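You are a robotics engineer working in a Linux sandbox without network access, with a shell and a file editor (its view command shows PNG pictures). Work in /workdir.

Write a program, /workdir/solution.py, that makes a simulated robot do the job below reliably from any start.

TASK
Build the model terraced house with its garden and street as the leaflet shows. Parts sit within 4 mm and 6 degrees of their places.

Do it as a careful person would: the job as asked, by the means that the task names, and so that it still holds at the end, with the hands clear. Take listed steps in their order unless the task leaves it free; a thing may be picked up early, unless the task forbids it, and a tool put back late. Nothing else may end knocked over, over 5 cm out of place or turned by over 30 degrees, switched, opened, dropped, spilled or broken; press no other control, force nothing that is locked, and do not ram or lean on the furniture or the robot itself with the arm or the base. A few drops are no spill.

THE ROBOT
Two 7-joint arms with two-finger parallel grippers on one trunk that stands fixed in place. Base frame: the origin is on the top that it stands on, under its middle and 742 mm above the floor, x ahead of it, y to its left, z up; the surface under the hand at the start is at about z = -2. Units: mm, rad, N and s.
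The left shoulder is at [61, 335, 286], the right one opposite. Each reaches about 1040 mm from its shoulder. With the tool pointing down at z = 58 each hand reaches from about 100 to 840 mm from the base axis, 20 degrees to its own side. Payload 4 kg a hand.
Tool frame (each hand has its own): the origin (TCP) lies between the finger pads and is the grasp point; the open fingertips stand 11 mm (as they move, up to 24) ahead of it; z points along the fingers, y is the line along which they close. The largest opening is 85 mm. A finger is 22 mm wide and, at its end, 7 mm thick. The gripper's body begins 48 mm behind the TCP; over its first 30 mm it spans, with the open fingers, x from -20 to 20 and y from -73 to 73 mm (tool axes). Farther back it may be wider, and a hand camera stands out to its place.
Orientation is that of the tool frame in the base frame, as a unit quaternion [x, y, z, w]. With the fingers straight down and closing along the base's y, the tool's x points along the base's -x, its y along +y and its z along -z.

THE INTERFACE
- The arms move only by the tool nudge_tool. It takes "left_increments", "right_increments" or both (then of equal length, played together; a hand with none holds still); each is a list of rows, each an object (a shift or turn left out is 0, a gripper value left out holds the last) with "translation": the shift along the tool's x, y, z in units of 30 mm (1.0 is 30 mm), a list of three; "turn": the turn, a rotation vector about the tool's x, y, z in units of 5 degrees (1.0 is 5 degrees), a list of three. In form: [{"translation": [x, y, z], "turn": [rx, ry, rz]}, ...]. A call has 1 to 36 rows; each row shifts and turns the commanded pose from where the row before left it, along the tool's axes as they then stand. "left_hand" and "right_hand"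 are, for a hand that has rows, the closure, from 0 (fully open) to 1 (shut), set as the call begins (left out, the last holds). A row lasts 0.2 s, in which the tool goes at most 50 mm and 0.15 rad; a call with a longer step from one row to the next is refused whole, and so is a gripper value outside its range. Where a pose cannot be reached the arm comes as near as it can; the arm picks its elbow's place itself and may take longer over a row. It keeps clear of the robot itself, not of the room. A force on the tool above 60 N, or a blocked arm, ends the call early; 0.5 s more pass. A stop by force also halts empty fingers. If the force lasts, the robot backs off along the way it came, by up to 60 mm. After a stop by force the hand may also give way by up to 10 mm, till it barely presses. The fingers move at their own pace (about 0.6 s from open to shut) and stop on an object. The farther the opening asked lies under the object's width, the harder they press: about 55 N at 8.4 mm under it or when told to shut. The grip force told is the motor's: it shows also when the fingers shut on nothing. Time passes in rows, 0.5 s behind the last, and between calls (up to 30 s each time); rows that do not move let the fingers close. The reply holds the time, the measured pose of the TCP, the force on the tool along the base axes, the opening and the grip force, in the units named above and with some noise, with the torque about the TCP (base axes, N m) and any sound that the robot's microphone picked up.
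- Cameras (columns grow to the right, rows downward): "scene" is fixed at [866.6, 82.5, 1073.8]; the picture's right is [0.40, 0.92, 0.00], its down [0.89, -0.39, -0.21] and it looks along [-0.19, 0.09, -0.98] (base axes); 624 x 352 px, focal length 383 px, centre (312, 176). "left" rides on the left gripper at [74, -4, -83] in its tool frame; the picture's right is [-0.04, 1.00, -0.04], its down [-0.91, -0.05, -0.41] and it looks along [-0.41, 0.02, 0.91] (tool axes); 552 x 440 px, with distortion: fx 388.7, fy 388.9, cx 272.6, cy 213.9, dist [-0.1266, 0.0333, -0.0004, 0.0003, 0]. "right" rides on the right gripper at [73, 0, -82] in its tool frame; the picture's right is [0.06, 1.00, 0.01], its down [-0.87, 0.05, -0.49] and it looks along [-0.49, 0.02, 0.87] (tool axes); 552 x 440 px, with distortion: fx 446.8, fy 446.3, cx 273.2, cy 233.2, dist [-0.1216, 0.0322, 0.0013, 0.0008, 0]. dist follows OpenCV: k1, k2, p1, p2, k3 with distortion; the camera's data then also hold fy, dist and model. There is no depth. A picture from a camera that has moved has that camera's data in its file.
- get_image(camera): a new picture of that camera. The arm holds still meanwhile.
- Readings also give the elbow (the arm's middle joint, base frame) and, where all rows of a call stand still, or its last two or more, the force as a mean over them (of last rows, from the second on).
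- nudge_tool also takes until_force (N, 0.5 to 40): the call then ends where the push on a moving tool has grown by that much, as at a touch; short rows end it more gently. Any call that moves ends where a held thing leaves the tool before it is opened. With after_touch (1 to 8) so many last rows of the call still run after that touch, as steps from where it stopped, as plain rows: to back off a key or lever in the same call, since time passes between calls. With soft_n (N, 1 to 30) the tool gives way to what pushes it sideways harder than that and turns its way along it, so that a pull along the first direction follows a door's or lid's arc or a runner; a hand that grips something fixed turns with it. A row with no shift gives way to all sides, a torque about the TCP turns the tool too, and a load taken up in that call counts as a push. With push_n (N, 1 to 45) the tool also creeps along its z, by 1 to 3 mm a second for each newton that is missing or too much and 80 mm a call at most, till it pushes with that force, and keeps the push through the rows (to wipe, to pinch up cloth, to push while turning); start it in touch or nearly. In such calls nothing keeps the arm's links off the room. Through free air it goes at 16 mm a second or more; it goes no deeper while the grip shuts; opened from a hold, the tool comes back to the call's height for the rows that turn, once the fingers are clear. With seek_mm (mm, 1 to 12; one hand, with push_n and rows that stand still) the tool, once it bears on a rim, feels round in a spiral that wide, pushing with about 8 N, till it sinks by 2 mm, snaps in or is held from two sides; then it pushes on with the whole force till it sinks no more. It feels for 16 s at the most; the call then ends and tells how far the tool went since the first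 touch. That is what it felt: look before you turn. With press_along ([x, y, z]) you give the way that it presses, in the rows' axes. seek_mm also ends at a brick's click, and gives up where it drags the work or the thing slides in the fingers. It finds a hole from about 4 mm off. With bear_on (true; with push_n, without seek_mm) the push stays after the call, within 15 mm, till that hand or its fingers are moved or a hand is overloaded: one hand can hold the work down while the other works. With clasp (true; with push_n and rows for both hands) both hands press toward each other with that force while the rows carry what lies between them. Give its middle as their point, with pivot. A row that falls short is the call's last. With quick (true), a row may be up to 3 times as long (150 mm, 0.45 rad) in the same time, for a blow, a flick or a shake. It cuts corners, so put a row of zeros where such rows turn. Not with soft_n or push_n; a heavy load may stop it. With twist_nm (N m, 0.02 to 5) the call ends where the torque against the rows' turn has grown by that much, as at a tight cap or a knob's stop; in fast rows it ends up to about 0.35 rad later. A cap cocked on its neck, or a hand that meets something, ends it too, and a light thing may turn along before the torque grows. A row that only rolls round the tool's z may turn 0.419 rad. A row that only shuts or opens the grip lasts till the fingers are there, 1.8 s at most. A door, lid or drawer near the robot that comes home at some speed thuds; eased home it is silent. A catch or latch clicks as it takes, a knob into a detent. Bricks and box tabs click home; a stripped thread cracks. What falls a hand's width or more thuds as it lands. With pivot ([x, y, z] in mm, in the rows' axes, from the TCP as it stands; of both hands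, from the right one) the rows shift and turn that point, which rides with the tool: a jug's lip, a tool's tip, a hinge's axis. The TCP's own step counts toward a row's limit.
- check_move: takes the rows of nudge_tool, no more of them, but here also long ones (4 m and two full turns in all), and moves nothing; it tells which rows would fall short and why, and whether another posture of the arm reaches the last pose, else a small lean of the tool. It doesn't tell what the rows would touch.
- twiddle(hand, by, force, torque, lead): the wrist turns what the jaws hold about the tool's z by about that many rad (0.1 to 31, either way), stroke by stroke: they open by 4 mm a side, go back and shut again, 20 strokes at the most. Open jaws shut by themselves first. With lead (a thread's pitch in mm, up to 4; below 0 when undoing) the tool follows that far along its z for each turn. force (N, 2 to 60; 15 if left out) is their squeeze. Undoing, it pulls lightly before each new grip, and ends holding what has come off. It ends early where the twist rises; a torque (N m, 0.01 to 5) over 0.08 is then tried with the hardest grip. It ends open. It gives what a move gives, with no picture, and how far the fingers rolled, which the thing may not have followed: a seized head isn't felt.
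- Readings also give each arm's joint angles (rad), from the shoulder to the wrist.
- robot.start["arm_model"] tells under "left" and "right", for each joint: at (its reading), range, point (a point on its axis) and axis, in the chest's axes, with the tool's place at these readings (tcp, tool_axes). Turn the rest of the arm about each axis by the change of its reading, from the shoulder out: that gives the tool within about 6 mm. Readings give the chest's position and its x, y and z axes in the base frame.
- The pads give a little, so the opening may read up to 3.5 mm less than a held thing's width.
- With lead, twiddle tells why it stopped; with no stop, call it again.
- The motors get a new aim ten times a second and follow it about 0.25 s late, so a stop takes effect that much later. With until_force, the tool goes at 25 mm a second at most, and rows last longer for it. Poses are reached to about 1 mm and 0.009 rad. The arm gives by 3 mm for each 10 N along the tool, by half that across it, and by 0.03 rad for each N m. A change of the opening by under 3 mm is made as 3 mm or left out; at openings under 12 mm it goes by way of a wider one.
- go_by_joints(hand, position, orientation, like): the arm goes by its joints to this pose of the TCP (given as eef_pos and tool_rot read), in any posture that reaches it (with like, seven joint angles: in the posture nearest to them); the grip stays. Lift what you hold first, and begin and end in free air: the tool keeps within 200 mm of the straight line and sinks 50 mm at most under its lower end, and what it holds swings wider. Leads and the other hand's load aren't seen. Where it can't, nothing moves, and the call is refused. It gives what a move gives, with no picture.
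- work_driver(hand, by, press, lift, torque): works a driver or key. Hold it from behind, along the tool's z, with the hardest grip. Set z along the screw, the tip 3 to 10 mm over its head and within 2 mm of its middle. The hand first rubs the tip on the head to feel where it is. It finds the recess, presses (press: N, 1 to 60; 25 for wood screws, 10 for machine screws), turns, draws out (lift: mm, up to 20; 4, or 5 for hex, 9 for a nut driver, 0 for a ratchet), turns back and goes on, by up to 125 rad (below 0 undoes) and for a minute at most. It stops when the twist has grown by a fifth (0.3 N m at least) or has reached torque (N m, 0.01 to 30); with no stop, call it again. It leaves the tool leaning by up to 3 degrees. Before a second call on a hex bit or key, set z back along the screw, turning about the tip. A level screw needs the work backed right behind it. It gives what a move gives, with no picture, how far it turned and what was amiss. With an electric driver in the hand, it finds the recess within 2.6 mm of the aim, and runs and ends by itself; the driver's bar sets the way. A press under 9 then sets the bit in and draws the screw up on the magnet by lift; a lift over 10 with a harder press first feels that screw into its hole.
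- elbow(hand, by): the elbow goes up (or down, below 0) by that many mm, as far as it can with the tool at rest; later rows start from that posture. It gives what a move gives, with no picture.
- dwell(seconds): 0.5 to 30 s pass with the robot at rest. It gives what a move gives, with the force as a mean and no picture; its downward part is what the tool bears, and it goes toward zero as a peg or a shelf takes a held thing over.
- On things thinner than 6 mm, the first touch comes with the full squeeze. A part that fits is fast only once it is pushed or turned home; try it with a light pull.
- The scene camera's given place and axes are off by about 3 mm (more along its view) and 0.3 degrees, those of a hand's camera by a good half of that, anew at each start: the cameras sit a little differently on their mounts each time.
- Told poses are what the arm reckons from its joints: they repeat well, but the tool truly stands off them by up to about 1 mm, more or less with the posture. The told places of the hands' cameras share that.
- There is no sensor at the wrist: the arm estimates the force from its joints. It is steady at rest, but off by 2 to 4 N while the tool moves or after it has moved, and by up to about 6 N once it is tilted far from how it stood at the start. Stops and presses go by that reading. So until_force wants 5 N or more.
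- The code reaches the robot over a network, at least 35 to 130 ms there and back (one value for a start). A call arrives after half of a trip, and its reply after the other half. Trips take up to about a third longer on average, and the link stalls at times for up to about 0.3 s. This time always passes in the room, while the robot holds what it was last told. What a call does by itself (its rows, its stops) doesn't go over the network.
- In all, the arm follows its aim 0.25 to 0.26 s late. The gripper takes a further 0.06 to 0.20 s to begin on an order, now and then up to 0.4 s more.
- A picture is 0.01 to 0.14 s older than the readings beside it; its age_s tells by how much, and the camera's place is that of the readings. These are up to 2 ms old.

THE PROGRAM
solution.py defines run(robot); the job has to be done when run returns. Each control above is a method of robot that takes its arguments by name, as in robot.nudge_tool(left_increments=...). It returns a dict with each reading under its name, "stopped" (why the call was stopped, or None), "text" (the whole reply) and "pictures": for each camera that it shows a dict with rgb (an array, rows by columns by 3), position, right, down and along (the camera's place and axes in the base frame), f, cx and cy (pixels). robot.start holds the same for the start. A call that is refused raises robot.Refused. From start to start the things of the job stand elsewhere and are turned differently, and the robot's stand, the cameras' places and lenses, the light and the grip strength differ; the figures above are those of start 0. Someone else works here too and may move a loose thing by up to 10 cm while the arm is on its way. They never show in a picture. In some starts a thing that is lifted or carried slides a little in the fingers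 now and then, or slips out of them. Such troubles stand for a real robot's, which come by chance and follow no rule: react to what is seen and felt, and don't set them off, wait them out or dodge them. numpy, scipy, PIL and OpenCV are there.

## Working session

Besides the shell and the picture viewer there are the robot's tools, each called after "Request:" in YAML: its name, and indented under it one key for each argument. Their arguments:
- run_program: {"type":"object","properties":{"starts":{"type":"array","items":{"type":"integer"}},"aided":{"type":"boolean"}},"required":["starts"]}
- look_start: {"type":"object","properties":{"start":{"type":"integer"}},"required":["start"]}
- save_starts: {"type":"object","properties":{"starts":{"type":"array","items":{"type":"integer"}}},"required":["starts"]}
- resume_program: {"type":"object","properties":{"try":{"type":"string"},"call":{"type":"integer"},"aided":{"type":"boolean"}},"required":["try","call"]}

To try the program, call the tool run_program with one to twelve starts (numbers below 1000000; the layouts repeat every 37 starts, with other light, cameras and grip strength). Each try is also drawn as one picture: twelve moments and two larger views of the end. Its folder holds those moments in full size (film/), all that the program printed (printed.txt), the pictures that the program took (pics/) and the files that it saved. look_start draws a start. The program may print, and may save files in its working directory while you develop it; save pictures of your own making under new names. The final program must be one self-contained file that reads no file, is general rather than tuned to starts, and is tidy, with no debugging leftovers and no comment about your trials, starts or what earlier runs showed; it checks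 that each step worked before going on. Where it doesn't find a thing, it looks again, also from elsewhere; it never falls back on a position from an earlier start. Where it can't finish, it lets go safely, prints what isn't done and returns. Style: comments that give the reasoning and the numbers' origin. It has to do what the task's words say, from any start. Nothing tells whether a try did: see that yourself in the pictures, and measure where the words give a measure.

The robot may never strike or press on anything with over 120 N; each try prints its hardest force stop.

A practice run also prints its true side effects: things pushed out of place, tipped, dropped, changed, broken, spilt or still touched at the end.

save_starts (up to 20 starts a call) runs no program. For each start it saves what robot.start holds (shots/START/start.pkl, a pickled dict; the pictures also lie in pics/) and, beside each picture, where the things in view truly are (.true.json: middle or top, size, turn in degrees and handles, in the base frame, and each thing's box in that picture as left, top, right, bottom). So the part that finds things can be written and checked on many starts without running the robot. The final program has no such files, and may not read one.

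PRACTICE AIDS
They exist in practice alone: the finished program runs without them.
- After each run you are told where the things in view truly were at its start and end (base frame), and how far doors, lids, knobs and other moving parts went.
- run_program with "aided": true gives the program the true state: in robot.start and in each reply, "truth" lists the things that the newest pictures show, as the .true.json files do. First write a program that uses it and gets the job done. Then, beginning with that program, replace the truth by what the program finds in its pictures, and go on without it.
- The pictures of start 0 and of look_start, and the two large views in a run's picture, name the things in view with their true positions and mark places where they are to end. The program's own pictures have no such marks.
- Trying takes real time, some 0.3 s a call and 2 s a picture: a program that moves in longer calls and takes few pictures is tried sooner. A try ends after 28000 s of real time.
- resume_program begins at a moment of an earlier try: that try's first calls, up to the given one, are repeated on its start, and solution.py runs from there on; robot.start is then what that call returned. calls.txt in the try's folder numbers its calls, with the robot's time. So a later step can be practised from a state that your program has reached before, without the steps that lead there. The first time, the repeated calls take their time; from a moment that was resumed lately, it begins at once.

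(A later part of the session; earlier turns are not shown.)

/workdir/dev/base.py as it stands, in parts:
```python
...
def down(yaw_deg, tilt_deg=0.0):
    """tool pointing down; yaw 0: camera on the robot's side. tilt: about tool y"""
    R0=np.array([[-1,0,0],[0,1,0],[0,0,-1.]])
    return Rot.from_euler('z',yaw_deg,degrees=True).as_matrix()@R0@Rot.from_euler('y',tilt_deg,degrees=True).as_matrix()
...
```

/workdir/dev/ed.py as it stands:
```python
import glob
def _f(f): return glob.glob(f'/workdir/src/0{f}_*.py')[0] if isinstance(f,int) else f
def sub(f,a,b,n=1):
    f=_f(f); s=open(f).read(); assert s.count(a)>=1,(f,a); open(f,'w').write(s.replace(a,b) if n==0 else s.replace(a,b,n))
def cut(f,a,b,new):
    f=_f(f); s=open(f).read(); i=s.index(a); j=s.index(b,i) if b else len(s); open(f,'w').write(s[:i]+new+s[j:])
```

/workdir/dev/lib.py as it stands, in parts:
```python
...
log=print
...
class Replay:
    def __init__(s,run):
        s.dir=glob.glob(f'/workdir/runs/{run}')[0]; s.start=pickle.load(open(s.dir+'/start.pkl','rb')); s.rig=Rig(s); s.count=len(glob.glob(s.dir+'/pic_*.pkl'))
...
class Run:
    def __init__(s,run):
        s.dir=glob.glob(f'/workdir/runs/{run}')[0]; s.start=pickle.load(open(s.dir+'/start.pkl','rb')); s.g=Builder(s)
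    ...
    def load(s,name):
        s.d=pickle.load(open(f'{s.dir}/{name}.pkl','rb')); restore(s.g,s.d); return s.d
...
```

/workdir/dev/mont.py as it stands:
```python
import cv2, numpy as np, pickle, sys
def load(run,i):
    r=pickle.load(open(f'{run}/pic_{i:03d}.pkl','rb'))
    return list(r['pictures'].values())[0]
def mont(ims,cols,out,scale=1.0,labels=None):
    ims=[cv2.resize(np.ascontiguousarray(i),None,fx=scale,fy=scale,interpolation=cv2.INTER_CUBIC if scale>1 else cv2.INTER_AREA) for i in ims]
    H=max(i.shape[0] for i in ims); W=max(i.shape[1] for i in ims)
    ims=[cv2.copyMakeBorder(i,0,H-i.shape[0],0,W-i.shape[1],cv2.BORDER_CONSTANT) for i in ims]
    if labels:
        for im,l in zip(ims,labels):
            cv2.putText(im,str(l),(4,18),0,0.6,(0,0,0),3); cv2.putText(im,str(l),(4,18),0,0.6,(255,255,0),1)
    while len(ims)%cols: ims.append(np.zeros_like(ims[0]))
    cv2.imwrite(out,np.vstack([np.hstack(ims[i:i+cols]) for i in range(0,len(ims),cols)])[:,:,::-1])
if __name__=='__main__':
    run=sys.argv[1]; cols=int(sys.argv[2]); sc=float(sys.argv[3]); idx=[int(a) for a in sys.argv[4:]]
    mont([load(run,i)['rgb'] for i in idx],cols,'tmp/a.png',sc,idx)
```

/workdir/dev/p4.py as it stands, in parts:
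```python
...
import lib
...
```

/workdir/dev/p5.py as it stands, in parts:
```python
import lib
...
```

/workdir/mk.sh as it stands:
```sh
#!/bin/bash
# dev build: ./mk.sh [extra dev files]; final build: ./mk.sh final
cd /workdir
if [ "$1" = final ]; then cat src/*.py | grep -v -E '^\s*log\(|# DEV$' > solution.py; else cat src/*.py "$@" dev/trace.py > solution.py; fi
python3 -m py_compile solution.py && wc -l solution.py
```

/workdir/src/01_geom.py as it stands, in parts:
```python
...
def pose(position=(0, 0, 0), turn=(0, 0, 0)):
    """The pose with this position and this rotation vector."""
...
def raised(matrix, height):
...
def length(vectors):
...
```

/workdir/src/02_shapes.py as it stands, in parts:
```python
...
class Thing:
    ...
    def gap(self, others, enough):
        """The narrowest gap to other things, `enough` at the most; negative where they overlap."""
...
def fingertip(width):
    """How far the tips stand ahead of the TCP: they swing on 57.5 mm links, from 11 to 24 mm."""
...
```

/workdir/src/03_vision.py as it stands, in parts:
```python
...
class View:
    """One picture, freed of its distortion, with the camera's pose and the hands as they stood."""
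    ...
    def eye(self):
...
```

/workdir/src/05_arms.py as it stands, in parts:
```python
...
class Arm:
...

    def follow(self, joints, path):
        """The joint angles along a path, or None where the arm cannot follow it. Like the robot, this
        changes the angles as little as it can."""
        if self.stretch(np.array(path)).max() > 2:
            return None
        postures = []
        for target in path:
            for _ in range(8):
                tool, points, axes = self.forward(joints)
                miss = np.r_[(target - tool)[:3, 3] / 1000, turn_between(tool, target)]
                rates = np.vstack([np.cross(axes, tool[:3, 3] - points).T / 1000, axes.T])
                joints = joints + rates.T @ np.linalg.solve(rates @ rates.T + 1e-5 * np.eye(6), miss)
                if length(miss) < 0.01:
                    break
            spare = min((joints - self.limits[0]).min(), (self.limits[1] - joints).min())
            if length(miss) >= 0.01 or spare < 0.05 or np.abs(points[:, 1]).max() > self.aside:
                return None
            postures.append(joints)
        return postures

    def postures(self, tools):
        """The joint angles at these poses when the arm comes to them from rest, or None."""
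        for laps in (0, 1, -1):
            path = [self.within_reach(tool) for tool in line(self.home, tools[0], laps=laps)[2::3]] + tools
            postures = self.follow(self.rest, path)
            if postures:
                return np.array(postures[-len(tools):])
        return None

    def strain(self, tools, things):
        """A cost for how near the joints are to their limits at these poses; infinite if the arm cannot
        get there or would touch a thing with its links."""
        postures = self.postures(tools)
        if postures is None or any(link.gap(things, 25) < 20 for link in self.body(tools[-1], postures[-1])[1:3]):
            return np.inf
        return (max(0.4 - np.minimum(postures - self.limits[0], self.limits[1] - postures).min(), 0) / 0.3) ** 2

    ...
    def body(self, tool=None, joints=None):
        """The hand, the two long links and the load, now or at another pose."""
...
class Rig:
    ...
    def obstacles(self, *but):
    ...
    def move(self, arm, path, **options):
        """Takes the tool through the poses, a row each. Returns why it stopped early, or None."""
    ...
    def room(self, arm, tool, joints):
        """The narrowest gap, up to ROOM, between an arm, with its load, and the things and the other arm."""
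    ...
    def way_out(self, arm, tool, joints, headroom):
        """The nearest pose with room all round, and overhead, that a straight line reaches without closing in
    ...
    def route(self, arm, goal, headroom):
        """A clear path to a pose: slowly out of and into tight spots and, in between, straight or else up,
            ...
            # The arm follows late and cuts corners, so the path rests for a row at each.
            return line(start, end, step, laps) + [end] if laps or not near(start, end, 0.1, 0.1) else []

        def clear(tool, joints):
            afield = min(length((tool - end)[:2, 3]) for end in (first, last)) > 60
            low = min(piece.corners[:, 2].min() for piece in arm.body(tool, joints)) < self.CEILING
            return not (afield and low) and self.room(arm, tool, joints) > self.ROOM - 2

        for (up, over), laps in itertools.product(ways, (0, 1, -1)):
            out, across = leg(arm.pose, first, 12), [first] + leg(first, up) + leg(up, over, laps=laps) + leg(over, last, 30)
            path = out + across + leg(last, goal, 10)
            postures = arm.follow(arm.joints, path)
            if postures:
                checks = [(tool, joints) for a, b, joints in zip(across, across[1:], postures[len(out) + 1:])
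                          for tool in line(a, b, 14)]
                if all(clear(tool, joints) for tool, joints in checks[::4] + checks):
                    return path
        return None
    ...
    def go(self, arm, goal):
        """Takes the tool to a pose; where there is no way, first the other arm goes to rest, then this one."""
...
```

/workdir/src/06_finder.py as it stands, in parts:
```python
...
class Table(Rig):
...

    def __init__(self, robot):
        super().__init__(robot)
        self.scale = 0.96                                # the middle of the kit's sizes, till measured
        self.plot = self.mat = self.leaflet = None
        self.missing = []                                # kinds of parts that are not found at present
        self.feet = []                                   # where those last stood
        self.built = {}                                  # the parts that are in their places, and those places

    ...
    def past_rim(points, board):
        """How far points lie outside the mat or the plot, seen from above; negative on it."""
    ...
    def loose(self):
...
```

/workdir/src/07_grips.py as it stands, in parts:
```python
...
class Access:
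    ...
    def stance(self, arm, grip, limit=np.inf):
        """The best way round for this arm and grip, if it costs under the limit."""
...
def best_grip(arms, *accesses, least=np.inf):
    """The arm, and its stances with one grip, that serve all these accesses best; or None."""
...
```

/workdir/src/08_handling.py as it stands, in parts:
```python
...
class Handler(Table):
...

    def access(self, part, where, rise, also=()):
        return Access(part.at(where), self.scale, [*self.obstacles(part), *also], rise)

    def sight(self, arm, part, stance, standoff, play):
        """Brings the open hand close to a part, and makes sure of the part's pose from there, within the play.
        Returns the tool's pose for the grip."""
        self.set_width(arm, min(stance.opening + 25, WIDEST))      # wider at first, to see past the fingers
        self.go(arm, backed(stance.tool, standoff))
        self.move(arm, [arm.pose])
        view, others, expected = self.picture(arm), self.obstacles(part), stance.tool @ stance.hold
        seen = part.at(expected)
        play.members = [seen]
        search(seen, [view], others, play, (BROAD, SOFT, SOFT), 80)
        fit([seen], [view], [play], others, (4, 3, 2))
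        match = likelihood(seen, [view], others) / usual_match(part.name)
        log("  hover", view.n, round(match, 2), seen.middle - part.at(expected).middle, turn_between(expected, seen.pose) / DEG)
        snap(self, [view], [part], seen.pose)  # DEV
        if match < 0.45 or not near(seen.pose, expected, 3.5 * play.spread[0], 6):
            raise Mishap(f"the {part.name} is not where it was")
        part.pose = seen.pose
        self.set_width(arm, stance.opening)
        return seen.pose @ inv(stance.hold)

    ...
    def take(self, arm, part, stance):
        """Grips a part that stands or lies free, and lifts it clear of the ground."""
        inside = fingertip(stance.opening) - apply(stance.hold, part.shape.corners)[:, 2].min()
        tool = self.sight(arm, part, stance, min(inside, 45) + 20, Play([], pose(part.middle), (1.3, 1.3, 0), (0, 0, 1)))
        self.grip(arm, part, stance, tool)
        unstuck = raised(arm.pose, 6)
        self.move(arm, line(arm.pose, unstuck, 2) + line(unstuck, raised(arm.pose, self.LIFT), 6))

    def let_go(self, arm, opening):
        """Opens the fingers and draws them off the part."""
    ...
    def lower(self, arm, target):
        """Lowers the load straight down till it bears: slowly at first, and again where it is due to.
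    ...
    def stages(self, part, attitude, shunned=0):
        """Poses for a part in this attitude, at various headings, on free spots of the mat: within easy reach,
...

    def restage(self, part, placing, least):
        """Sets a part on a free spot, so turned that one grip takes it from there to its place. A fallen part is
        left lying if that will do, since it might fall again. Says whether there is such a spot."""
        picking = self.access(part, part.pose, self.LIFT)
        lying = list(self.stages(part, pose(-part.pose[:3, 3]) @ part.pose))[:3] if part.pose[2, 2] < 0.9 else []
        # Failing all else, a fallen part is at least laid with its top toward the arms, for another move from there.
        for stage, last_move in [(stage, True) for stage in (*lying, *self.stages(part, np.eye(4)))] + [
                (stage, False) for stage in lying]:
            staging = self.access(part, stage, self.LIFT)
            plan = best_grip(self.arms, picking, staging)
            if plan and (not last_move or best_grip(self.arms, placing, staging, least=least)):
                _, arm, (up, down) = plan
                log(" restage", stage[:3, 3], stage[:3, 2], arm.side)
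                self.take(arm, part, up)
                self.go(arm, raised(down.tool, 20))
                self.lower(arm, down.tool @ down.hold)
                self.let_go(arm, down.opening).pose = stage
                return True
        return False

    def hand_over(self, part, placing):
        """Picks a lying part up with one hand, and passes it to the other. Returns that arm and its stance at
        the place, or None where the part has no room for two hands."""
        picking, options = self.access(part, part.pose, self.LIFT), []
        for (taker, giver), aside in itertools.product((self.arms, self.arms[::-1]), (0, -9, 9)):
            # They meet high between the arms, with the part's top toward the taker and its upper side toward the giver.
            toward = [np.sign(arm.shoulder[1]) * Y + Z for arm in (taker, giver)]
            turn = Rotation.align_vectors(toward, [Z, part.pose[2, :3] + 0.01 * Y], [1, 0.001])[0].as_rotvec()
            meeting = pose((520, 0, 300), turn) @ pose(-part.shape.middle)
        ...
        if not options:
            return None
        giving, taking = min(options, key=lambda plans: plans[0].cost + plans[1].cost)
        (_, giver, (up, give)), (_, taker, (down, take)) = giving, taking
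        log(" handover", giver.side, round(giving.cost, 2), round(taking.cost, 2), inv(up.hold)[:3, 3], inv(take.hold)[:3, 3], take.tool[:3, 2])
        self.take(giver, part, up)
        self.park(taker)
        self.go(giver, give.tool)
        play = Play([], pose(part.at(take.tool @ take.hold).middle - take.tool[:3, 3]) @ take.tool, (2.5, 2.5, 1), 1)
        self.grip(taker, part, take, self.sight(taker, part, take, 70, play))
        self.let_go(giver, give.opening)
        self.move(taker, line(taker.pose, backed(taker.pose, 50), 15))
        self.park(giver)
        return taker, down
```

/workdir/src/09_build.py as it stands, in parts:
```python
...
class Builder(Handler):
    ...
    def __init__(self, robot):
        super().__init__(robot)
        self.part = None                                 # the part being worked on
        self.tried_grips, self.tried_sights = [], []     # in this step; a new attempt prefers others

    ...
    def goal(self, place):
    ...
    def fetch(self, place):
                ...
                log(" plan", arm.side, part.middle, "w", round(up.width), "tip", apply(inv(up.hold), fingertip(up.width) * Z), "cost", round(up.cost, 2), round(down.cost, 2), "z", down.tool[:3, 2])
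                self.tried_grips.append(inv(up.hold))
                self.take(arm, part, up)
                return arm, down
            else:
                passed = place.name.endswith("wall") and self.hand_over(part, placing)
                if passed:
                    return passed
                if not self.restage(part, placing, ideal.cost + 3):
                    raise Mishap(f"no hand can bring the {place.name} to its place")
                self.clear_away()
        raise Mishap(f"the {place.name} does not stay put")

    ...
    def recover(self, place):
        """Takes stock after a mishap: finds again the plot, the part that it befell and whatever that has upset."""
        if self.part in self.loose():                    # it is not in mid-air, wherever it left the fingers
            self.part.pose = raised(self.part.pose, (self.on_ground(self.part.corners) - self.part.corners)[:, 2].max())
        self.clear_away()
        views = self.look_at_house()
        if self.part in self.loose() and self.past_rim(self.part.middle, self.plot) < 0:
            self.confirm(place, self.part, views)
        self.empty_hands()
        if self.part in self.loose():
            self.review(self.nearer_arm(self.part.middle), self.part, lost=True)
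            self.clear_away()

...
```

```bash
cd /workdir/dev; cat > par.sh <<'E'
#!/bin/bash
# par.sh script.py args... : split the args over two processes
cd /workdir/dev; S=$1; shift; A=(); B=(); i=0; for r in "$@"; do if ((i++%2)); then B+=($r); else A+=($r); fi; done
python3 $S "${A[@]}" > ../tmp/o1.txt 2>&1 & python3 $S "${B[@]}" > ../tmp/o2.txt 2>&1; wait; cat ../tmp/o1.txt ../tmp/o2.txt | sed 's/np.float64//g; s/array//g' | tr -s ' '
E
chmod +x par.sh; ./par.sh p5.py 022_start37:302 022_start41:333 022_start42:366 022_start42:972; ./par.sh p4.py 022_start37:302 022_start41:333 022_start42:366 022_start42:918 022_start42:972
```

```text
022_start37:302 [521.88 -33.97 19.54] [ 0. -1. 0.01] gap -0.8 grips 17856 rough [2072, 2730] pick 6.37 stages 14 2
 [(('window wall', 'yard wall'), 846), (('mat', 'yard wall'), 369), (('yard wall',), 309), (('mat', 'window wall', 'yard wall'), 306), (('mat', 'window wall'), 115), (('plain wall', 'plot', 'window wall', 'yard wall'), 107), (('mat', 'plain wall', 'yard wall'), 106), (('mat', 'plain wall', 'plot', 'window wall', 'yard wall'), 90)]
022_start42:366 [ 361.28 -137.49 3.8 ] [ 0. 0.99 -0.14] gap 0.0 grips 17800 rough [2636, 3430] pick 1.87 stages 12 2
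 [(('mat', 'table'), 2241), (('table',), 480), (('leaflet', 'mat', 'table'), 309), (('leaflet', 'mat', 'plot', 'table'), 114), (('leaflet', 'table'), 104), (('mat',), 70), (('mat', 'table', 'self'), 43), (('plot', 'table'), 24)]
022_start41:333 [560.83 -53.1 13.84] [ 0. 1. -0.] gap -1.0 grips 17128 rough [1855, 2521] pick 2.78 stages 12 0
 [(('window wall',), 1182), (('mat', 'window wall'), 892), (('mat',), 184), (('mat', 'plot', 'window wall'), 131), (('plot', 'window wall'), 115), (('mat', 'plot'), 70), ('ok', 48), (('mat', 'yard wall'), 34)]
022_start42:972 [ 604.84 -305.29 15.86] [ 0. 0.96 -0.28] gap -1.9 grips 8088 rough [838, 3476] pick 4.91 stages 10 14
 [(('mat', 'table'), 1402), (('mat',), 1222), (('mat', 'table', 'window wall'), 554), (('mat', 'window wall'), 120), (('mat', 'table', 'self'), 52), (('mat', 'table', 'window wall', 'self'), 36), (('mat', 'plot', 'table', 'window wall'), 30), ('ok', 28)]
022_start37:302 door wall
 handover right 7.64 1.28 [ 65.06 -13.9 32.19] [-6.76 -0. 70.55] [ 0.17 -0.7 -0.7 ]
 TAKE door wall right w 64.4 open 80 tip [61.93 3.86 32.19] z [ 0. -0.17 -0.99] skew 0
 Done() 6
022_start42:366 door wall
 handover left 4.41 1.26 [36.82 18.05 32.37] [-6.78 0. 70.81] [ 0.17 0.7 -0.7 ]
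 TAKE door wall left w 64.7 open 81 tip [36.82 0.11 32.37] z [ 0.14 -0.02 -0.99] skew 0
 Done() 6
022_start42:972 plain wall
 handover right 6.5 0.94 [ 45.66 -15.17 31.04] [-0. 0. 69.12] [ 0. -0.71 -0.71]
 TAKE plain wall right w 64.8 open 81 tip [45.66 2.68 32.6 ] z [ 0.2 -0.03 -0.98] skew 5
 Done() 3
022_start41:333 door wall
 handover right 4.71 1.59 [-34.93 13.58 32.92] [-0.41 0. 72.76] [ 0.26 -0.68 -0.68]
 TAKE door wall right w 60.8 open 69 tip [-34.93 -5.07 29.63] z [ 0.18 -0.01 -0.98] skew 10
 Done() 10
022_start42:918 plain wall
 handover right 6.48 0.94 [-45.66 15.17 31.04] [-0. 0. 69.12] [ 0. -0.71 -0.71]
 TAKE plain wall right w 64.8 open 81 tip [-45.66 -2.68 32.6 ] z [ 0.19 -0.02 -0.98] skew 5
 Done() 3
```

```bash
cd /workdir/dev; python3 - <<'E'
from ed import *
sub(8,'''    def access(self, part, where''','''    def __init__(self, robot):
        super().__init__(robot)
        self.part = None                                 # the part being worked on

    def access(self, part, where''')
sub(9,'''        self.part = None                                 # the part being worked on
''','')
sub(8,'''        inside = fingertip(stance.opening)''','''        self.part, inside = part, fingertip(stance.opening)''')
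sub(8,'''3.5 * play.spread[0], 6)''','''3.5 * play.spread[0], 12)''')
sub(8,'''take.tool, (2.5, 2.5, 1), 1)''','''take.tool, (2.5, 2.5, 1), (3, 1, 1))''')
cut(8,'''                _, arm, (up, down) = plan
                log(" restage"''','''    def hand_over''','''                self.shift(part, stage, plan)
                return True
        return False

    def make_room(self, part):
        """Stands the nearest loose thing that crowds a part on a free spot. Says whether there is such a thing."""
        for other in sorted(self.loose(), key=lambda other: other.gap([part], 50)):
            if other is not part and other.gap([part], 50) < 50:
                picking = self.access(other, other.pose, self.LIFT)
                for stage in self.stages(other, np.eye(4), part.middle):
                    plan = best_grip(self.arms, picking, self.access(other, stage, self.LIFT))
                    if plan:
                        self.shift(other, stage, plan)
                        return True
        return False

''')
sub(8,'''    def restage(self''','''    def shift(self, part, stage, plan):
        """Moves a loose part to another spot."""
        _, arm, (up, down) = plan
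        log(" shift", part.name, stage[:3, 3], stage[:3, 2], arm.side)
        self.take(arm, part, up)
        self.go(arm, raised(down.tool, 20))
        self.lower(arm, down.tool @ down.hold)
        self.let_go(arm, down.opening).pose = stage

    def restage(self''')
sub(9,'''                if not self.restage(part, placing, ideal.cost + 3):''','''                if not (self.restage(part, placing, ideal.cost + 3) or self.make_room(part)):''')
sub(9,'''        if self.part in self.loose() and self.past_rim(self.part.middle, self.plot) < 0:''','''        if self.part in self.loose() and self.part.name == place.name and self.past_rim(self.part.middle, self.plot) < 0:''')
E
ls ../runs/022_start42/route*; awk -F'[][ ]' '$2>=510 && $2<=600' ../runs/022_start42/log.txt | tr -s ' ' | sed 's/\[ /[/g' | cut -c1-170 | grep -v measure
cat > r1.py <<'E'
from lib import *
r=Run(sys.argv[1]); d=r.load('route_'+sys.argv[2]); g=r.g; arm=getattr(g,d['arm']); goal=d['goal']
print('from',arm.pose[:3,3],arm.pose[:3,2],arm.joints,'to',goal[:3,3],goal[:3,2],'w',arm.width,arm.load and arm.load.name)
ar=arm.postures([goal]); print('arrival',ar, ar is not None and g.room(arm,goal,ar[0]))
for p in arm.body(goal,ar[0]): print(p.name,[(t.name,round(p.gap([t],14),1)) for t in g.obstacles() if p.gap([t],14)<14])
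for h in (0,150):
    a,b=g.way_out(arm,arm.pose,arm.joints,h),g.way_out(arm,goal,ar[0],h); print(h,a is not None and a[:3,3],b is not None and b[:3,3],bool(g.route(arm,goal,h)))
E
python3 r1.py 022_start42 532
```

```text
../runs/022_start42/route_532.pkl
[512 764s] in place yard wall 103 1.18 [0.8 0.67 -0.38]
[517 777s] == path
[521 782s] review path 1.0 1.26 [-0.21 -0.06 0.21] 105
[521 782s] plan left [737.72 426.56 9.57] w 26 tip [0. 8.4 2.06] cost 0.05 0.24 z [-0.09 0.01 -1. ]
[526 790s] hover 106 1.43 [-0.41 -0.02 0. ] [-0. 0. -0.12]
[529 796s] ground 0.41
[531 798s] shut 26.0 25.9 [-0.16 -0.03 -0.31]
[532 800s] MISHAP there is no clear way for the left arm
[560 853s] house 107 0.56 [0.02 -0.13 -0.29]
[565 868s] lower 17.6 left 0.8 [2.4 1.2 1.6] [0.1 0.3]
[597 906s] find path (array([438.95, -212.33, 9.92]), array([0., 0., 1.]), 1.2)
[597 906s] walls []
[597 906s] == path
from [726.6 427.1  61.1] [ 0.09 -0.01 -1.  ] [-0.44  1.18 -0.83  0.95  0.81  1.2   2.99] to [579.39  13.85  72.29] [-0.09  0.01 -1.  ] w 26.0 path
arrival [[ 0.45  0.99 -0.18  1.04  0.12  1.2  -0.51]] 2.988000000000131
hand [('plot', np.float64(6.2))]
link []
link []
path [('door wall', np.float64(3.0))]
0 [726.6 427.1  61.1] [594.39  28.85  93.51] False
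150 [726.6 427.1  61.1] [594.39  28.85  93.51] False
```

```bash
cd /workdir/dev; cat >> r1.py <<'E'
print(arm.limits, g.other(arm).pose[:3,3])
f=arm.follow
def fol(j,path):
    p=f(j,path)
    if p is None and len(path)>25:
        k=next(k for k in range(1,len(path)+1) if f(j,path[:k]) is None); print('fail',k,len(path),f(j,path[:k-1])[-1] if k>1 else j)
    return p
arm.follow=fol; g.route(arm,goal,0)
E
python3 r1.py 022_start42 532 | tail -n +9 | head -12; awk '$1>=521 && $1<=533' ../runs/022_start42/moves.txt | tr -s ' ' | cut -c1-170
```

```text
[[-3.05 -2.2  -3.05  0.03 -3.05 -2.04 -3.05]
 [ 3.05  2.2   3.05  2.53  3.05  2.04  3.05]] [ 476.3 -456.9  333.4]
fail 2 29 [-0.44  1.17 -0.83  0.95  0.81  1.2   2.99]
fail 47 74 [ 0.53  0.96  0.56  1.16 -0.49  1.18 -2.98]
fail 2 31 [-0.44  1.17 -0.83  0.95  0.81  1.2   2.99]
fail 2 31 [-0.44  1.17 -0.83  0.95  0.81  1.2   2.99]
fail 2 76 [-0.44  1.17 -0.83  0.95  0.81  1.2   2.99]
fail 2 33 [-0.44  1.17 -0.83  0.95  0.81  1.2   2.99]
fail 2 33 [-0.44  1.17 -0.83  0.95  0.81  1.2   2.99]
fail 2 78 [-0.44  1.17 -0.83  0.95  0.81  1.2   2.99]
fail 3 36 [-0.44  1.14 -0.85  0.92  0.79  1.25  3.  ]
fail 3 36 [-0.44  1.14 -0.85  0.92  0.79  1.25  3.  ]
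522 783.1 nudge l 1 {'left_hand': 0.21483568075117376} [704.2, 437.5, 194.0] F [1.9, 1.0, 0.3] w 67.2 0.1 q [-0.32 0.64 -0.21 1.44 0.14 0.64 0.17] 
523 784.0 nudge l 1 {} [704.2, 437.6, 194.0] F [1.9, 0.9, 0.4] w 67.2 0.0 q [-0.32 0.64 -0.21 1.44 0.14 0.64 0.17] 
524 789.4 nudge l 24 {} [724.6, 428.3, 57.4] F [-0.5, 3.4, -0.2] w 67.2 0.0 q [-0.45 1.18 -0.84 0.96 0.81 1.2 2.98] 
525 790.2 nudge l 1 {} [724.4, 427.7, 57.3] F [0.0, 4.1, -0.3] w 67.2 0.1 q [-0.45 1.18 -0.84 0.96 0.81 1.19 2.98] 
527 791.5 nudge l 1 {'left_hand': 0.508262910798122} [724.4, 427.8, 57.3] F [-0.2, 4.1, -0.3] w 42.0 0.1 q [-0.45 1.18 -0.84 0.96 0.81 1.19 2.98] 
528 793.9 nudge l 9 {'until_force': 8} [726.6, 427.2, 30.2] F [0.1, 2.1, 1.9] w 42.0 0.1 q [-0.45 1.22 -0.82 0.96 0.83 1.15 2.97] 
529 795.9 nudge l 6 {'until_force': 6} [726.6, 427.6, 28.3] F [2.1, 1.7, 2.0] w 42.0 0.0 q [-0.45 1.22 -0.82 0.96 0.83 1.15 2.97] stopped in row 6 (left hand): the force 
530 797.3 nudge l 4 {} [726.8, 427.4, 30.2] F [-0.7, 0.8, 3.4] w 42.0 0.1 q [-0.45 1.22 -0.82 0.96 0.83 1.15 2.98] 
531 798.3 nudge l 1 {'left_hand': 1.0} [726.7, 427.4, 30.1] F [-0.7, 0.7, 3.4] w 26.0 26.5 q [-0.45 1.22 -0.82 0.96 0.83 1.15 2.97] 
532 800.3 nudge l 7 {} [726.6, 427.1, 61.1] F [2.6, 1.8, -0.4] w 26.0 26.9 q [-0.44 1.18 -0.83 0.95 0.81 1.2 2.99] 
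533 805.6 nudge l 14 {'until_force': 8} [726.2, 426.9, 131.1] F [0.5, 1.5, 1.6] w 26.0 26.8 q [-0.43 1.1 -0.85 0.87 0.76 1.33 3.03] 
```

```bash
cd /workdir/dev; python3 - <<'E'
from ed import *
sub(5,'''    def follow(self, joints, path):''','''    def slack(self, joints):
        """How near a joint comes to its limit."""
        return np.minimum(joints - self.limits[0], self.limits[1] - joints).min()

    def follow(self, joints, path):''')
sub(5,'''            spare = min((joints - self.limits[0]).min(), (self.limits[1] - joints).min())
            if length(miss) >= 0.01 or spare < 0.05 or''','''            if length(miss) >= 0.01 or self.slack(joints) < 0.05 or''')
sub(5,'''np.minimum(postures - self.limits[0], self.limits[1] - postures).min(), 0)''','''self.slack(postures), 0)''')
sub(5,'''        for (up, over), laps in itertools.product(ways, (0, 1, -1)):
''','''        # The wrist is to roll the way round that leaves it some slack for the next move.
        for slack, (up, over), laps in itertools.product((min(arm.slack(arrival) - 0.1, 0.3), 0), ways, (0, 1, -1)):
''')
sub(5,'''            if postures:
                checks''','''            if postures and arm.slack(postures[-1]) > slack:
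                checks''')
E
cd ..; ./mk.sh
```

```text
2196 solution.py
```

Request:
run_program:
  starts: [74,76,78,79,80,81,82,83,84,85]

```text
start 74: the program ran to its end; ended at 1676 s after 917 calls; force stops 0; side effects: none; picture: runs/023_start74/film.png
truly, at the start (base frame, mm): model house plot middle [550.0, 170.0, 77.0], turned 92.0 degrees; yard wall middle [582.0, -46.0, 38.0], turned -83.0 degrees; front door wall middle [542.0, -31.0, 38.0], turned 104.0 degrees; two window wall middle [455.0, -53.0, 38.0], turned -88.0 degrees; two window wall middle [670.0, -47.0, 38.0], turned 92.0 degrees; plain brick wall middle [602.0, -196.0, 38.0], turned -88.0 degrees; plain brick wall middle [674.0, -194.0, 38.0], turned 91.0 degrees; plain brick wall middle [460.0, -208.0, 38.0], turned -89.0 degrees; plain brick wall middle [509.0, -196.0, 38.0], turned -93.0 degrees; bay window middle [651.0, 384.0, 29.0], turned -177.0 degrees; bay roof middle [600.0, 341.0, 12.0], turned -134.0 degrees; slate roof middle [443.0, 411.0, 49.0], turned 76.0 degrees; chimney stack middle [651.0, 515.0, 18.0], turned -149.0 degrees; chimney pot middle [635.0, -127.0, 16.0], turned 169.0 degrees; chimney pot middle [719.0, 243.0, 16.0], turned -144.0 degrees; tiled path middle [706.0, 531.0, 11.0], turned 171.0 degrees
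truly, at the end (base frame, mm): model house plot middle [550.0, 170.0, 77.0], turned 92.0 degrees; front door wall middle [559.0, 171.0, 50.0], turned 92.0 degrees; two window wall middle [560.0, 171.0, 115.0], turned -89.0 degrees; bay window middle [574.0, 197.0, 41.0], turned 91.0 degrees; bay roof middle [575.0, 197.0, 69.0], turned 91.0 degrees; slate roof middle [511.0, 167.0, 184.0], turned 92.0 degrees; chimney stack middle [513.0, 100.0, 206.0], turned -88.0 degrees; chimney pot middle [502.0, 100.0, 227.0], turned -33.0 degrees; chimney pot middle [523.0, 101.0, 227.0], turned 10.0 degrees; tiled path middle [587.0, 138.0, 23.0], turned 92.0 degrees; garden railing middle [615.0, 89.0, 33.0], turned -88.0 degrees; garden railing middle [612.0, 191.0, 33.0], turned -88.0 degrees; street lamp middle [641.0, 234.0, 58.0], turned 15.0 degrees; pillar box middle [646.0, 89.0, 37.0], turned 31.0 degrees; garden tree middle [591.0, 272.0, 53.0], turned 114.0 degrees
The house is built.
real 4254 cpu 253 sim 1676 pics 203

start 76: the program ran to its end; ended at 1671 s after 870 calls; force stops 0; side effects: none; picture: runs/023_start76/film.png
truly, at the start (base frame, mm): model house plot middle [524.0, 168.0, 74.0], turned 91.0 degrees; yard wall middle [541.0, -29.0, 37.0], turned -87.0 degrees; front door wall middle [610.0, -39.0, 37.0], turned 97.0 degrees; two window wall middle [477.0, -33.0, 37.0], turned -93.0 degrees; two window wall middle [666.0, -37.0, 37.0], turned 93.0 degrees; plain brick wall middle [580.0, -185.0, 37.0], turned -90.0 degrees; plain brick wall middle [673.0, -167.0, 37.0], turned -87.0 degrees; plain brick wall middle [492.0, -166.0, 37.0], turned -103.0 degrees; plain brick wall middle [537.0, -175.0, 37.0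], turned -87.0 degrees; bay window middle [605.0, 344.0, 28.0], turned 59.0 degrees; bay roof middle [431.0, 558.0, 12.0], turned 164.0 degrees; slate roof middle [471.0, 396.0, 48.0], turned 177.0 degrees; chimney stack middle [619.0, 554.0, 18.0], turned -100.0 degrees; chimney pot middle [714.0, 63.0, 16.0], turned 93.0 degrees; chimney pot middle [642.0, -73.0, 16.0], turned 110.0 degrees; tiled path middle [538.0, 629.0, 4.0], turned -88.0 degrees
truly, at the end (base frame, mm): model house plot middle [524.0, 168.0, 74.0], turned 91.0 degrees; front door wall middle [534.0, 168.0, 49.0], turned 91.0 degrees; two window wall middle [534.0, 168.0, 110.0], turned -89.0 degrees; plain brick wall middle [487.0, 102.0, 49.0], turned 1.0 degrees; plain brick wall middle [487.0, 102.0, 110.0], turned -179.0 degrees; bay window middle [547.0, 194.0, 40.0], turned 91.0 degrees; bay roof middle [549.0, 194.0, 67.0], turned 91.0 degrees; slate roof middle [486.0, 167.0, 176.0], turned 91.0 degrees; chimney stack middle [488.0, 104.0, 197.0], turned -89.0 degrees; chimney pot middle [497.0, 104.0, 217.0], turned -35.0 degrees; chimney pot middle [477.0, 104.0, 217.0], turned 123.0 degrees; tiled path middle [559.0, 137.0, 23.0], turned 91.0 degrees; garden railing middle [584.0, 188.0, 33.0], turned 91.0 degrees; garden railing middle [585.0, 90.0, 33.0], turned -89.0 degrees; street lamp middle [612.0, 228.0, 56.0], turned -122.0 degrees; pillar box middle [614.0, 90.0, 36.0], turned -132.0 degrees
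The house is built.
real 4047 cpu 247 sim 1670 pics 190

start 78: the program ran to its end; ended at 1648 s after 860 calls; force stops 0; side effects: none; picture: runs/023_start78/film.png
truly, at the start (base frame, mm): model house plot middle [520.0, 175.0, 68.0], turned 85.0 degrees; yard wall middle [475.0, -56.0, 32.0], turned -90.0 degrees; front door wall middle [574.0, -54.0, 32.0], turned -100.0 degrees; two window wall middle [407.0, -45.0, 32.0], turned -94.0 degrees; two window wall middle [617.0, -54.0, 32.0], turned -94.0 degrees; plain brick wall middle [578.0, -179.0, 32.0], turned -76.0 degrees; plain brick wall middle [620.0, -196.0, 32.0], turned -94.0 degrees; plain brick wall middle [397.0, -201.0, 32.0], turned -89.0 degrees; plain brick wall middle [467.0, -198.0, 32.0], turned -88.0 degrees; bay window middle [704.0, 52.0, 23.0], turned -33.0 degrees; bay roof middle [610.0, 356.0, 6.0], turned 165.0 degrees; slate roof middle [498.0, 409.0, 42.0], turned 145.0 degrees; chimney stack middle [607.0, 464.0, 12.0], turned -15.0 degrees; chimney pot middle [678.0, 203.0, 10.0], turned 60.0 degrees; tiled path middle [709.0, 541.0, 6.0], turned 10.0 degrees; garden railing middle [691.0, 334.0, 16.0], turned -5.0 degrees
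truly, at the end (base frame, mm): model house plot middle [520.0, 175.0, 68.0], turned 85.0 degrees; front door wall middle [530.0, 175.0, 43.0], turned 85.0 degrees; two window wall middle [530.0, 175.0, 104.0], turned 85.0 degrees; plain brick wall middle [477.0, 113.0, 104.0], turned 175.0 degrees; plain brick wall middle [477.0, 113.0, 43.0], turned 175.0 degrees; bay window middle [546.0, 199.0, 34.0], turned 85.0 degrees; bay roof middle [547.0, 199.0, 61.0], turned 85.0 degrees; slate roof middle [484.0, 178.0, 170.0], turned 85.0 degrees; chimney stack middle [480.0, 115.0, 190.0], turned -95.0 degrees; chimney pot middle [469.0, 116.0, 210.0], turned -126.0 degrees; chimney pot middle [490.0, 114.0, 210.0], turned -93.0 degrees; tiled path middle [551.0, 140.0, 17.0], turned -95.0 degrees; garden railing middle [582.0, 189.0, 27.0], turned -95.0 degrees; garden railing middle [573.0, 92.0, 27.0], turned 85.0 degrees; street lamp middle [613.0, 225.0, 50.0], turned 26.0 degrees; pillar box middle [602.0, 88.0, 30.0], turned -175.0 degrees
The house is built.
real 3958 cpu 241 sim 1648 pics 190

start 79: the program ran to its end; ended at 1649 s after 900 calls; force stops 0; side effects: none; picture: runs/023_start79/film.png
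truly, at the start (base frame, mm): model house plot middle [537.0, 52.0, 77.0], turned 85.0 degrees; yard wall middle [495.0, -147.0, 38.0], turned 84.0 degrees; front door wall middle [400.0, -141.0, 38.0], turned -96.0 degrees; two window wall middle [623.0, -176.0, 38.0], turned -97.0 degrees; two window wall middle [567.0, -154.0, 38.0], turned 84.0 degrees; plain brick wall middle [524.0, -300.0, 38.0], turned -85.0 degrees; plain brick wall middle [639.0, -306.0, 38.0], turned -99.0 degrees; plain brick wall middle [393.0, -304.0, 38.0], turned -87.0 degrees; plain brick wall middle [495.0, -275.0, 38.0], turned -92.0 degrees; bay window middle [651.0, 201.0, 28.0], turned -35.0 degrees; bay roof middle [710.0, 257.0, 11.0], turned -175.0 degrees; slate roof middle [515.0, 319.0, 49.0], turned 111.0 degrees; chimney stack middle [632.0, 338.0, 17.0], turned 44.0 degrees; chimney pot middle [688.0, 76.0, 15.0], turned -2.0 degrees; chimney pot middle [671.0, 17.0, 15.0], turned -34.0 degrees; tiled path middle [737.0, 426.0, 10.0], turned -95.0 degrees
truly, at the end (base frame, mm): model house plot middle [537.0, 52.0, 77.0], turned 85.0 degrees; front door wall middle [547.0, 51.0, 50.0], turned 85.0 degrees; two window wall middle [547.0, 51.0, 115.0], turned 85.0 degrees; plain brick wall middle [503.0, 124.0, 50.0], turned 175.0 degrees; plain brick wall middle [491.0, -14.0, 50.0], turned -5.0 degrees; bay window middle [564.0, 77.0, 40.0], turned 85.0 degrees; bay roof middle [565.0, 76.0, 69.0], turned 85.0 degrees; slate roof middle [498.0, 53.0, 184.0], turned 85.0 degrees; chimney stack middle [493.0, -13.0, 206.0], turned 85.0 degrees; chimney pot middle [504.0, -14.0, 227.0], turned 72.0 degrees; chimney pot middle [481.0, -13.0, 227.0], turned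 -26.0 degrees; tiled path middle [569.0, 15.0, 22.0], turned 85.0 degrees; garden railing middle [602.0, 67.0, 33.0], turned 85.0 degrees; garden railing middle [593.0, -37.0, 33.0], turned 85.0 degrees; street lamp middle [636.0, 105.0, 58.0], turned -80.0 degrees; pillar box middle [623.0, -41.0, 36.0], turned -112.0 degrees
The house is built.
real 4104 cpu 258 sim 1650 pics 199

start 80: the program did not end by itself; ended at 110 s after 87 calls; force stops 0; side effects: none; picture: runs/023_start80/film.png
truly, at the start (base frame, mm): model house plot middle [516.0, 40.0, 73.0], turned 82.0 degrees; yard wall middle [493.0, -193.0, 34.0], turned 88.0 degrees; front door wall middle [539.0, -183.0, 34.0], turned -91.0 degrees; two window wall middle [422.0, -190.0, 34.0], turned 88.0 degrees; two window wall middle [612.0, -192.0, 34.0], turned -86.0 degrees; plain brick wall middle [536.0, -349.0, 34.0], turned -99.0 degrees; plain brick wall middle [603.0, -357.0, 34.0], turned -75.0 degrees; plain brick wall middle [404.0, -343.0, 34.0], turned -94.0 degrees; plain brick wall middle [506.0, -332.0, 34.0], turned -103.0 degrees; bay window middle [553.0, 191.0, 25.0], turned -5.0 degrees; bay roof middle [665.0, 14.0, 7.0], turned -13.0 degrees; slate roof middle [404.0, 273.0, 45.0], turned 177.0 degrees; chimney stack middle [587.0, 345.0, 14.0], turned -107.0 degrees; chimney pot middle [677.0, -254.0, 11.0], turned -119.0 degrees; chimney pot middle [621.0, 207.0, 11.0], turned -161.0 degrees; tiled path middle [631.0, 450.0, 7.0], turned 176.0 degrees
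truly, at the end (base frame, mm): model house plot middle [516.0, 40.0, 73.0], turned 82.0 degrees; yard wall middle [493.0, -193.0, 34.0], turned 88.0 degrees; front door wall middle [539.0, -183.0, 34.0], turned -91.0 degrees; two window wall middle [422.0, -190.0, 34.0], turned 88.0 degrees; two window wall middle [612.0, -192.0, 34.0], turned -86.0 degrees; plain brick wall middle [536.0, -349.0, 34.0], turned -99.0 degrees; plain brick wall middle [603.0, -357.0, 34.0], turned -75.0 degrees; plain brick wall middle [404.0, -343.0, 34.0], turned -94.0 degrees; plain brick wall middle [506.0, -332.0, 34.0], turned -103.0 degrees; bay window middle [553.0, 191.0, 25.0], turned -5.0 degrees; bay roof middle [665.0, 14.0, 7.0], turned -13.0 degrees; slate roof middle [404.0, 273.0, 45.0], turned 177.0 degrees; chimney stack middle [587.0, 345.0, 14.0], turned -107.0 degrees; chimney pot middle [677.0, -254.0, 11.0], turned -119.0 degrees; chimney pot middle [621.0, 207.0, 11.0], turned -161.0 degrees; tiled path middle [631.0, 450.0, 7.0], turned 176.0 degrees

start 81: the program ran to its end; ended at 2995 s after 1782 calls; force stops 0; side effects: none; picture: runs/023_start81/film.png
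truly, at the start (base frame, mm): model house plot middle [486.0, 68.0, 65.0], turned 82.0 degrees; yard wall middle [366.0, -154.0, 28.0], turned 91.0 degrees; front door wall middle [541.0, -166.0, 28.0], turned 95.0 degrees; two window wall middle [578.0, -176.0, 28.0], turned -76.0 degrees; two window wall middle [446.0, -160.0, 28.0], turned -83.0 degrees; plain brick wall middle [513.0, -297.0, 28.0], turned -89.0 degrees; plain brick wall middle [573.0, -308.0, 28.0], turned -93.0 degrees; plain brick wall middle [410.0, -286.0, 28.0], turned -75.0 degrees; plain brick wall middle [460.0, -300.0, 28.0], turned 89.0 degrees; bay window middle [497.0, 216.0, 20.0], turned 53.0 degrees; bay roof middle [569.0, 245.0, 3.0], turned -28.0 degrees; slate roof middle [388.0, 293.0, 39.0], turned -97.0 degrees; chimney stack middle [567.0, 414.0, 9.0], turned -20.0 degrees; chimney pot middle [656.0, -45.0, 7.0], turned 72.0 degrees; chimney pot middle [624.0, -215.0, 7.0], turned 134.0 degrees; tiled path middle [491.0, 536.0, -5.0], turned -8.0 degrees
truly, at the end (base frame, mm): model house plot middle [485.0, 68.0, 65.0], turned 82.0 degrees; front door wall middle [495.0, 67.0, 39.0], turned 82.0 degrees; two window wall middle [495.0, 67.0, 100.0], turned -98.0 degrees; bay window middle [512.0, 90.0, 31.0], turned 82.0 degrees; bay roof middle [513.0, 90.0, 57.0], turned 82.0 degrees; slate roof middle [447.0, 73.0, 165.0], turned 82.0 degrees; chimney stack middle [439.0, 11.0, 185.0], turned -98.0 degrees; chimney pot middle [429.0, 13.0, 204.0], turned 69.0 degrees; chimney pot middle [449.0, 10.0, 204.0], turned -37.0 degrees; tiled path middle [514.0, 32.0, 14.0], turned 82.0 degrees; garden railing middle [546.0, 79.0, 24.0], turned -98.0 degrees;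 garden railing middle [534.0, -17.0, 24.0], turned 82.0 degrees; street lamp middle [579.0, 114.0, 47.0], turned -41.0 degrees; pillar box middle [563.0, -21.0, 27.0], turned 138.0 degrees; garden tree middle [540.0, 156.0, 42.0], turned 174.0 degrees
Not finished: no path is to be found. Not in place: path.
real 6022 cpu 490 sim 2995 pics 407

start 82: the program ran to its end; ended at 1590 s after 866 calls; force stops 0; side effects: none; picture: runs/023_start82/film.png
truly, at the start (base frame, mm): model house plot middle [548.0, 88.0, 73.0], turned 99.0 degrees; yard wall middle [659.0, -109.0, 36.0], turned 110.0 degrees; front door wall middle [456.0, -127.0, 36.0], turned -78.0 degrees; two window wall middle [614.0, -116.0, 36.0], turned 94.0 degrees; two window wall middle [525.0, -125.0, 36.0], turned -105.0 degrees; plain brick wall middle [641.0, -243.0, 36.0], turned -69.0 degrees; plain brick wall middle [679.0, -272.0, 36.0], turned -72.0 degrees; plain brick wall middle [465.0, -261.0, 36.0], turned -86.0 degrees; plain brick wall middle [573.0, -254.0, 36.0], turned -81.0 degrees; bay window middle [709.0, 170.0, 27.0], turned -111.0 degrees; bay roof middle [566.0, 340.0, 10.0], turned 41.0 degrees; slate roof middle [441.0, 292.0, 46.0], turned -86.0 degrees; chimney stack middle [544.0, 396.0, 16.0], turned -30.0 degrees; chimney pot middle [685.0, 285.0, 14.0], turned -79.0 degrees; chimney pot middle [561.0, 278.0, 14.0], turned 32.0 degrees; tiled path middle [503.0, 492.0, 10.0], turned 133.0 degrees
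truly, at the end (base frame, mm): model house plot middle [547.0, 88.0, 73.0], turned 99.0 degrees; front door wall middle [557.0, 89.0, 47.0], turned 99.0 degrees; two window wall middle [557.0, 89.0, 108.0], turned 100.0 degrees; plain brick wall middle [520.0, 17.0, 47.0], turned -170.0 degrees; bay window middle [567.0, 117.0, 38.0], turned 100.0 degrees; bay roof middle [568.0, 117.0, 65.0], turned 102.0 degrees; slate roof middle [511.0, 82.0, 174.0], turned 99.0 degrees; chimney stack middle [521.0, 19.0, 195.0], turned -80.0 degrees; chimney pot middle [511.0, 18.0, 215.0], turned -118.0 degrees; chimney pot middle [531.0, 21.0, 215.0], turned 10.0 degrees; tiled path middle [586.0, 61.0, 21.0], turned 99.0 degrees; garden railing middle [604.0, 116.0, 31.0], turned -81.0 degrees; garden railing middle [620.0, 19.0, 31.0], turned -81.0 degrees; street lamp middle [626.0, 160.0, 55.0], turned -33.0 degrees; pillar box middle [648.0, 24.0, 34.0], turned 39.0 degrees; garden tree middle [573.0, 190.0, 49.0], turned 141.0 degrees
The house is built.
real 3893 cpu 242 sim 1590 pics 192

start 83: the program ran to its end; ended at 1943 s after 979 calls; force stops 0; side effects: none; picture: runs/023_start83/film.png
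truly, at the start (base frame, mm): model house plot middle [539.0, 149.0, 75.0], turned 83.0 degrees; yard wall middle [603.0, -76.0, 37.0], turned -95.0 degrees; front door wall middle [640.0, -87.0, 37.0], turned -85.0 degrees; two window wall middle [432.0, -53.0, 37.0], turned -107.0 degrees; two window wall middle [517.0, -76.0, 37.0], turned -93.0 degrees; plain brick wall middle [592.0, -217.0, 37.0], turned -93.0 degrees; plain brick wall middle [651.0, -226.0, 37.0], turned -93.0 degrees; plain brick wall middle [456.0, -198.0, 37.0], turned -85.0 degrees; plain brick wall middle [493.0, -202.0, 37.0], turned -88.0 degrees; bay window middle [659.0, 364.0, 28.0], turned -66.0 degrees; bay roof middle [608.0, 376.0, 10.0], turned -109.0 degrees; slate roof middle [508.0, 381.0, 48.0], turned 90.0 degrees; chimney stack middle [640.0, 441.0, 17.0], turned 144.0 degrees; chimney pot middle [554.0, -105.0, 14.0], turned 33.0 degrees; chimney pot middle [679.0, -59.0, 14.0], turned -113.0 degrees; tiled path middle [558.0, 558.0, 10.0], turned -118.0 degrees
truly, at the end (base frame, mm): model house plot middle [539.0, 149.0, 75.0], turned 83.0 degrees; front door wall middle [549.0, 149.0, 48.0], turned 83.0 degrees; two window wall middle [549.0, 148.0, 112.0], turned 83.0 degrees; bay window middle [567.0, 173.0, 39.0], turned 81.0 degrees; bay roof middle [568.0, 173.0, 67.0], turned 83.0 degrees; slate roof middle [499.0, 153.0, 180.0], turned 83.0 degrees; chimney stack middle [492.0, 88.0, 201.0], turned 83.0 degrees; chimney pot middle [502.0, 87.0, 222.0], turned -154.0 degrees; chimney pot middle [481.0, 90.0, 222.0], turned 50.0 degrees; tiled path middle [570.0, 112.0, 22.0], turned 84.0 degrees; garden railing middle [603.0, 162.0, 32.0], turned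 -97.0 degrees; garden railing middle [592.0, 61.0, 32.0], turned 84.0 degrees; street lamp middle [637.0, 198.0, 56.0], turned -161.0 degrees; pillar box middle [621.0, 57.0, 35.0], turned 163.0 degrees; garden tree middle [594.0, 244.0, 51.0], turned 145.0 degrees; small blue t-shirt middle [216.0, 603.0, 29.0], its own corners (two of the hem, then the upper outer ends) [[215.0, 682.0, -1.0], [220.0, 610.0, -1.0], [115.0, 558.0, -2.0], [295.0, 654.0, -2.0]], the middle of its top edge [189.0, 520.0, 2.0], 21% lying open
The house is built.
real 4561 cpu 319 sim 1943 pics 222

start 84: the program ran to its end; ended at 3481 s after 2002 calls; force stops 0; side effects: none; picture: runs/023_start84/film.png
truly, at the start (base frame, mm): model house plot middle [541.0, 67.0, 76.0], turned 92.0 degrees; yard wall middle [600.0, -125.0, 39.0], turned 92.0 degrees; front door wall middle [669.0, -123.0, 39.0], turned 92.0 degrees; two window wall middle [461.0, -138.0, 39.0], turned -88.0 degrees; two window wall middle [530.0, -127.0, 39.0], turned -88.0 degrees; plain brick wall middle [576.0, -270.0, 39.0], turned -71.0 degrees; plain brick wall middle [657.0, -252.0, 39.0], turned -93.0 degrees; plain brick wall middle [479.0, -268.0, 39.0], turned -94.0 degrees; plain brick wall middle [534.0, -269.0, 39.0], turned -88.0 degrees; bay window middle [608.0, 281.0, 29.0], turned 172.0 degrees; bay roof middle [624.0, 340.0, 13.0], turned -54.0 degrees; slate roof middle [419.0, 292.0, 49.0], turned -178.0 degrees; chimney stack middle [421.0, 409.0, 19.0], turned -1.0 degrees; chimney pot middle [702.0, 139.0, 16.0], turned 4.0 degrees; chimney pot middle [680.0, 306.0, 16.0], turned -141.0 degrees; tiled path middle [560.0, 523.0, 10.0], turned 153.0 degrees
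truly, at the end (base frame, mm): model house plot middle [541.0, 67.0, 76.0], turned 92.0 degrees; front door wall middle [551.0, 68.0, 50.0], turned 92.0 degrees; two window wall middle [551.0, 68.0, 113.0], turned 92.0 degrees; plain brick wall middle [501.0, 134.0, 50.0], turned 3.0 degrees; bay window middle [565.0, 94.0, 41.0], turned 93.0 degrees; bay roof middle [566.0, 94.0, 68.0], turned 89.0 degrees; slate roof middle [503.0, 65.0, 180.0], turned 92.0 degrees; chimney stack middle [505.0, 1.0, 201.0], turned 92.0 degrees; chimney pot middle [516.0, 1.0, 222.0], turned -11.0 degrees; chimney pot middle [495.0, 0.0, 222.0], turned 178.0 degrees; tiled path middle [578.0, 36.0, 24.0], turned -88.0 degrees; garden railing middle [466.0, 248.0, 13.0], turned -85.0 degrees; garden railing middle [607.0, -11.0, 34.0], turned 92.0 degrees; street lamp middle [504.0, 486.0, 46.0], turned 117.0 degrees; pillar box middle [638.0, 432.0, 26.0], turned -73.0 degrees; garden tree middle [560.0, 416.0, 41.0], turned -116.0 degrees
Not finished: the railing does not stay put. Not in place: railing, tree, pillar box, lamp.
real 7065 cpu 451 sim 3481 pics 324

start 85: the program ran to its end; ended at 2100 s after 1152 calls; force stops 0; side effects: none; picture: runs/023_start85/film.png
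truly, at the start (base frame, mm): model house plot middle [540.0, 93.0, 70.0], turned -172.0 degrees; yard wall middle [655.0, -160.0, 32.0], turned -88.0 degrees; front door wall middle [434.0, -127.0, 32.0], turned -84.0 degrees; two window wall middle [528.0, -131.0, 32.0], turned 85.0 degrees; two window wall middle [572.0, -130.0, 32.0], turned 65.0 degrees; plain brick wall middle [601.0, -276.0, 32.0], turned -91.0 degrees; plain brick wall middle [655.0, -288.0, 32.0], turned -95.0 degrees; plain brick wall middle [445.0, -269.0, 32.0], turned 85.0 degrees; plain brick wall middle [515.0, -275.0, 32.0], turned 85.0 degrees; bay window middle [776.0, 286.0, 23.0], turned 122.0 degrees; bay roof middle [785.0, 353.0, 6.0], turned 1.0 degrees; slate roof middle [491.0, 334.0, 43.0], turned 130.0 degrees; chimney stack middle [650.0, 470.0, 12.0], turned -22.0 degrees; chimney pot middle [706.0, -132.0, 10.0], turned -64.0 degrees; chimney pot middle [753.0, 208.0, 10.0], turned 173.0 degrees; tiled path middle [752.0, 442.0, 5.0], turned -7.0 degrees
truly, at the end (base frame, mm): model house plot middle [540.0, 92.0, 70.0], turned -172.0 degrees; plain brick wall middle [614.0, 63.0, 107.0], turned 98.0 degrees; plain brick wall middle [613.0, 63.0, 44.0], turned -82.0 degrees; bay roof middle [510.0, 114.0, 62.0], turned -172.0 degrees; slate roof middle [545.0, 54.0, 176.0], turned -172.0 degrees; chimney stack middle [610.0, 62.0, 197.0], turned 8.0 degrees; chimney pot middle [612.0, 53.0, 218.0], turned 24.0 degrees; chimney pot middle [609.0, 73.0, 218.0], turned 66.0 degrees; tiled path middle [568.0, 133.0, 17.0], turned -172.0 degrees; garden railing middle [613.0, 166.0, 27.0], turned -172.0 degrees; garden railing middle [512.0, 152.0, 27.0], turned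 7.0 degrees; street lamp middle [468.0, 176.0, 52.0], turned 175.0 degrees; pillar box middle [610.0, 196.0, 31.0], turned -35.0 degrees; garden tree middle [435.0, 123.0, 46.0], turned 32.0 degrees; small blue t-shirt middle [258.0, 561.0, 24.0], its own corners (two of the hem, then the upper outer ends) [[260.0, 640.0, -6.0], [262.0, 568.0, -6.0], [155.0, 521.0, -7.0], [339.0, 609.0, -7.0]], the middle of its top edge [227.0, 480.0, -3.0], 21% lying open
The house is built.
real 5026 cpu 295 sim 2100 pics 246
```

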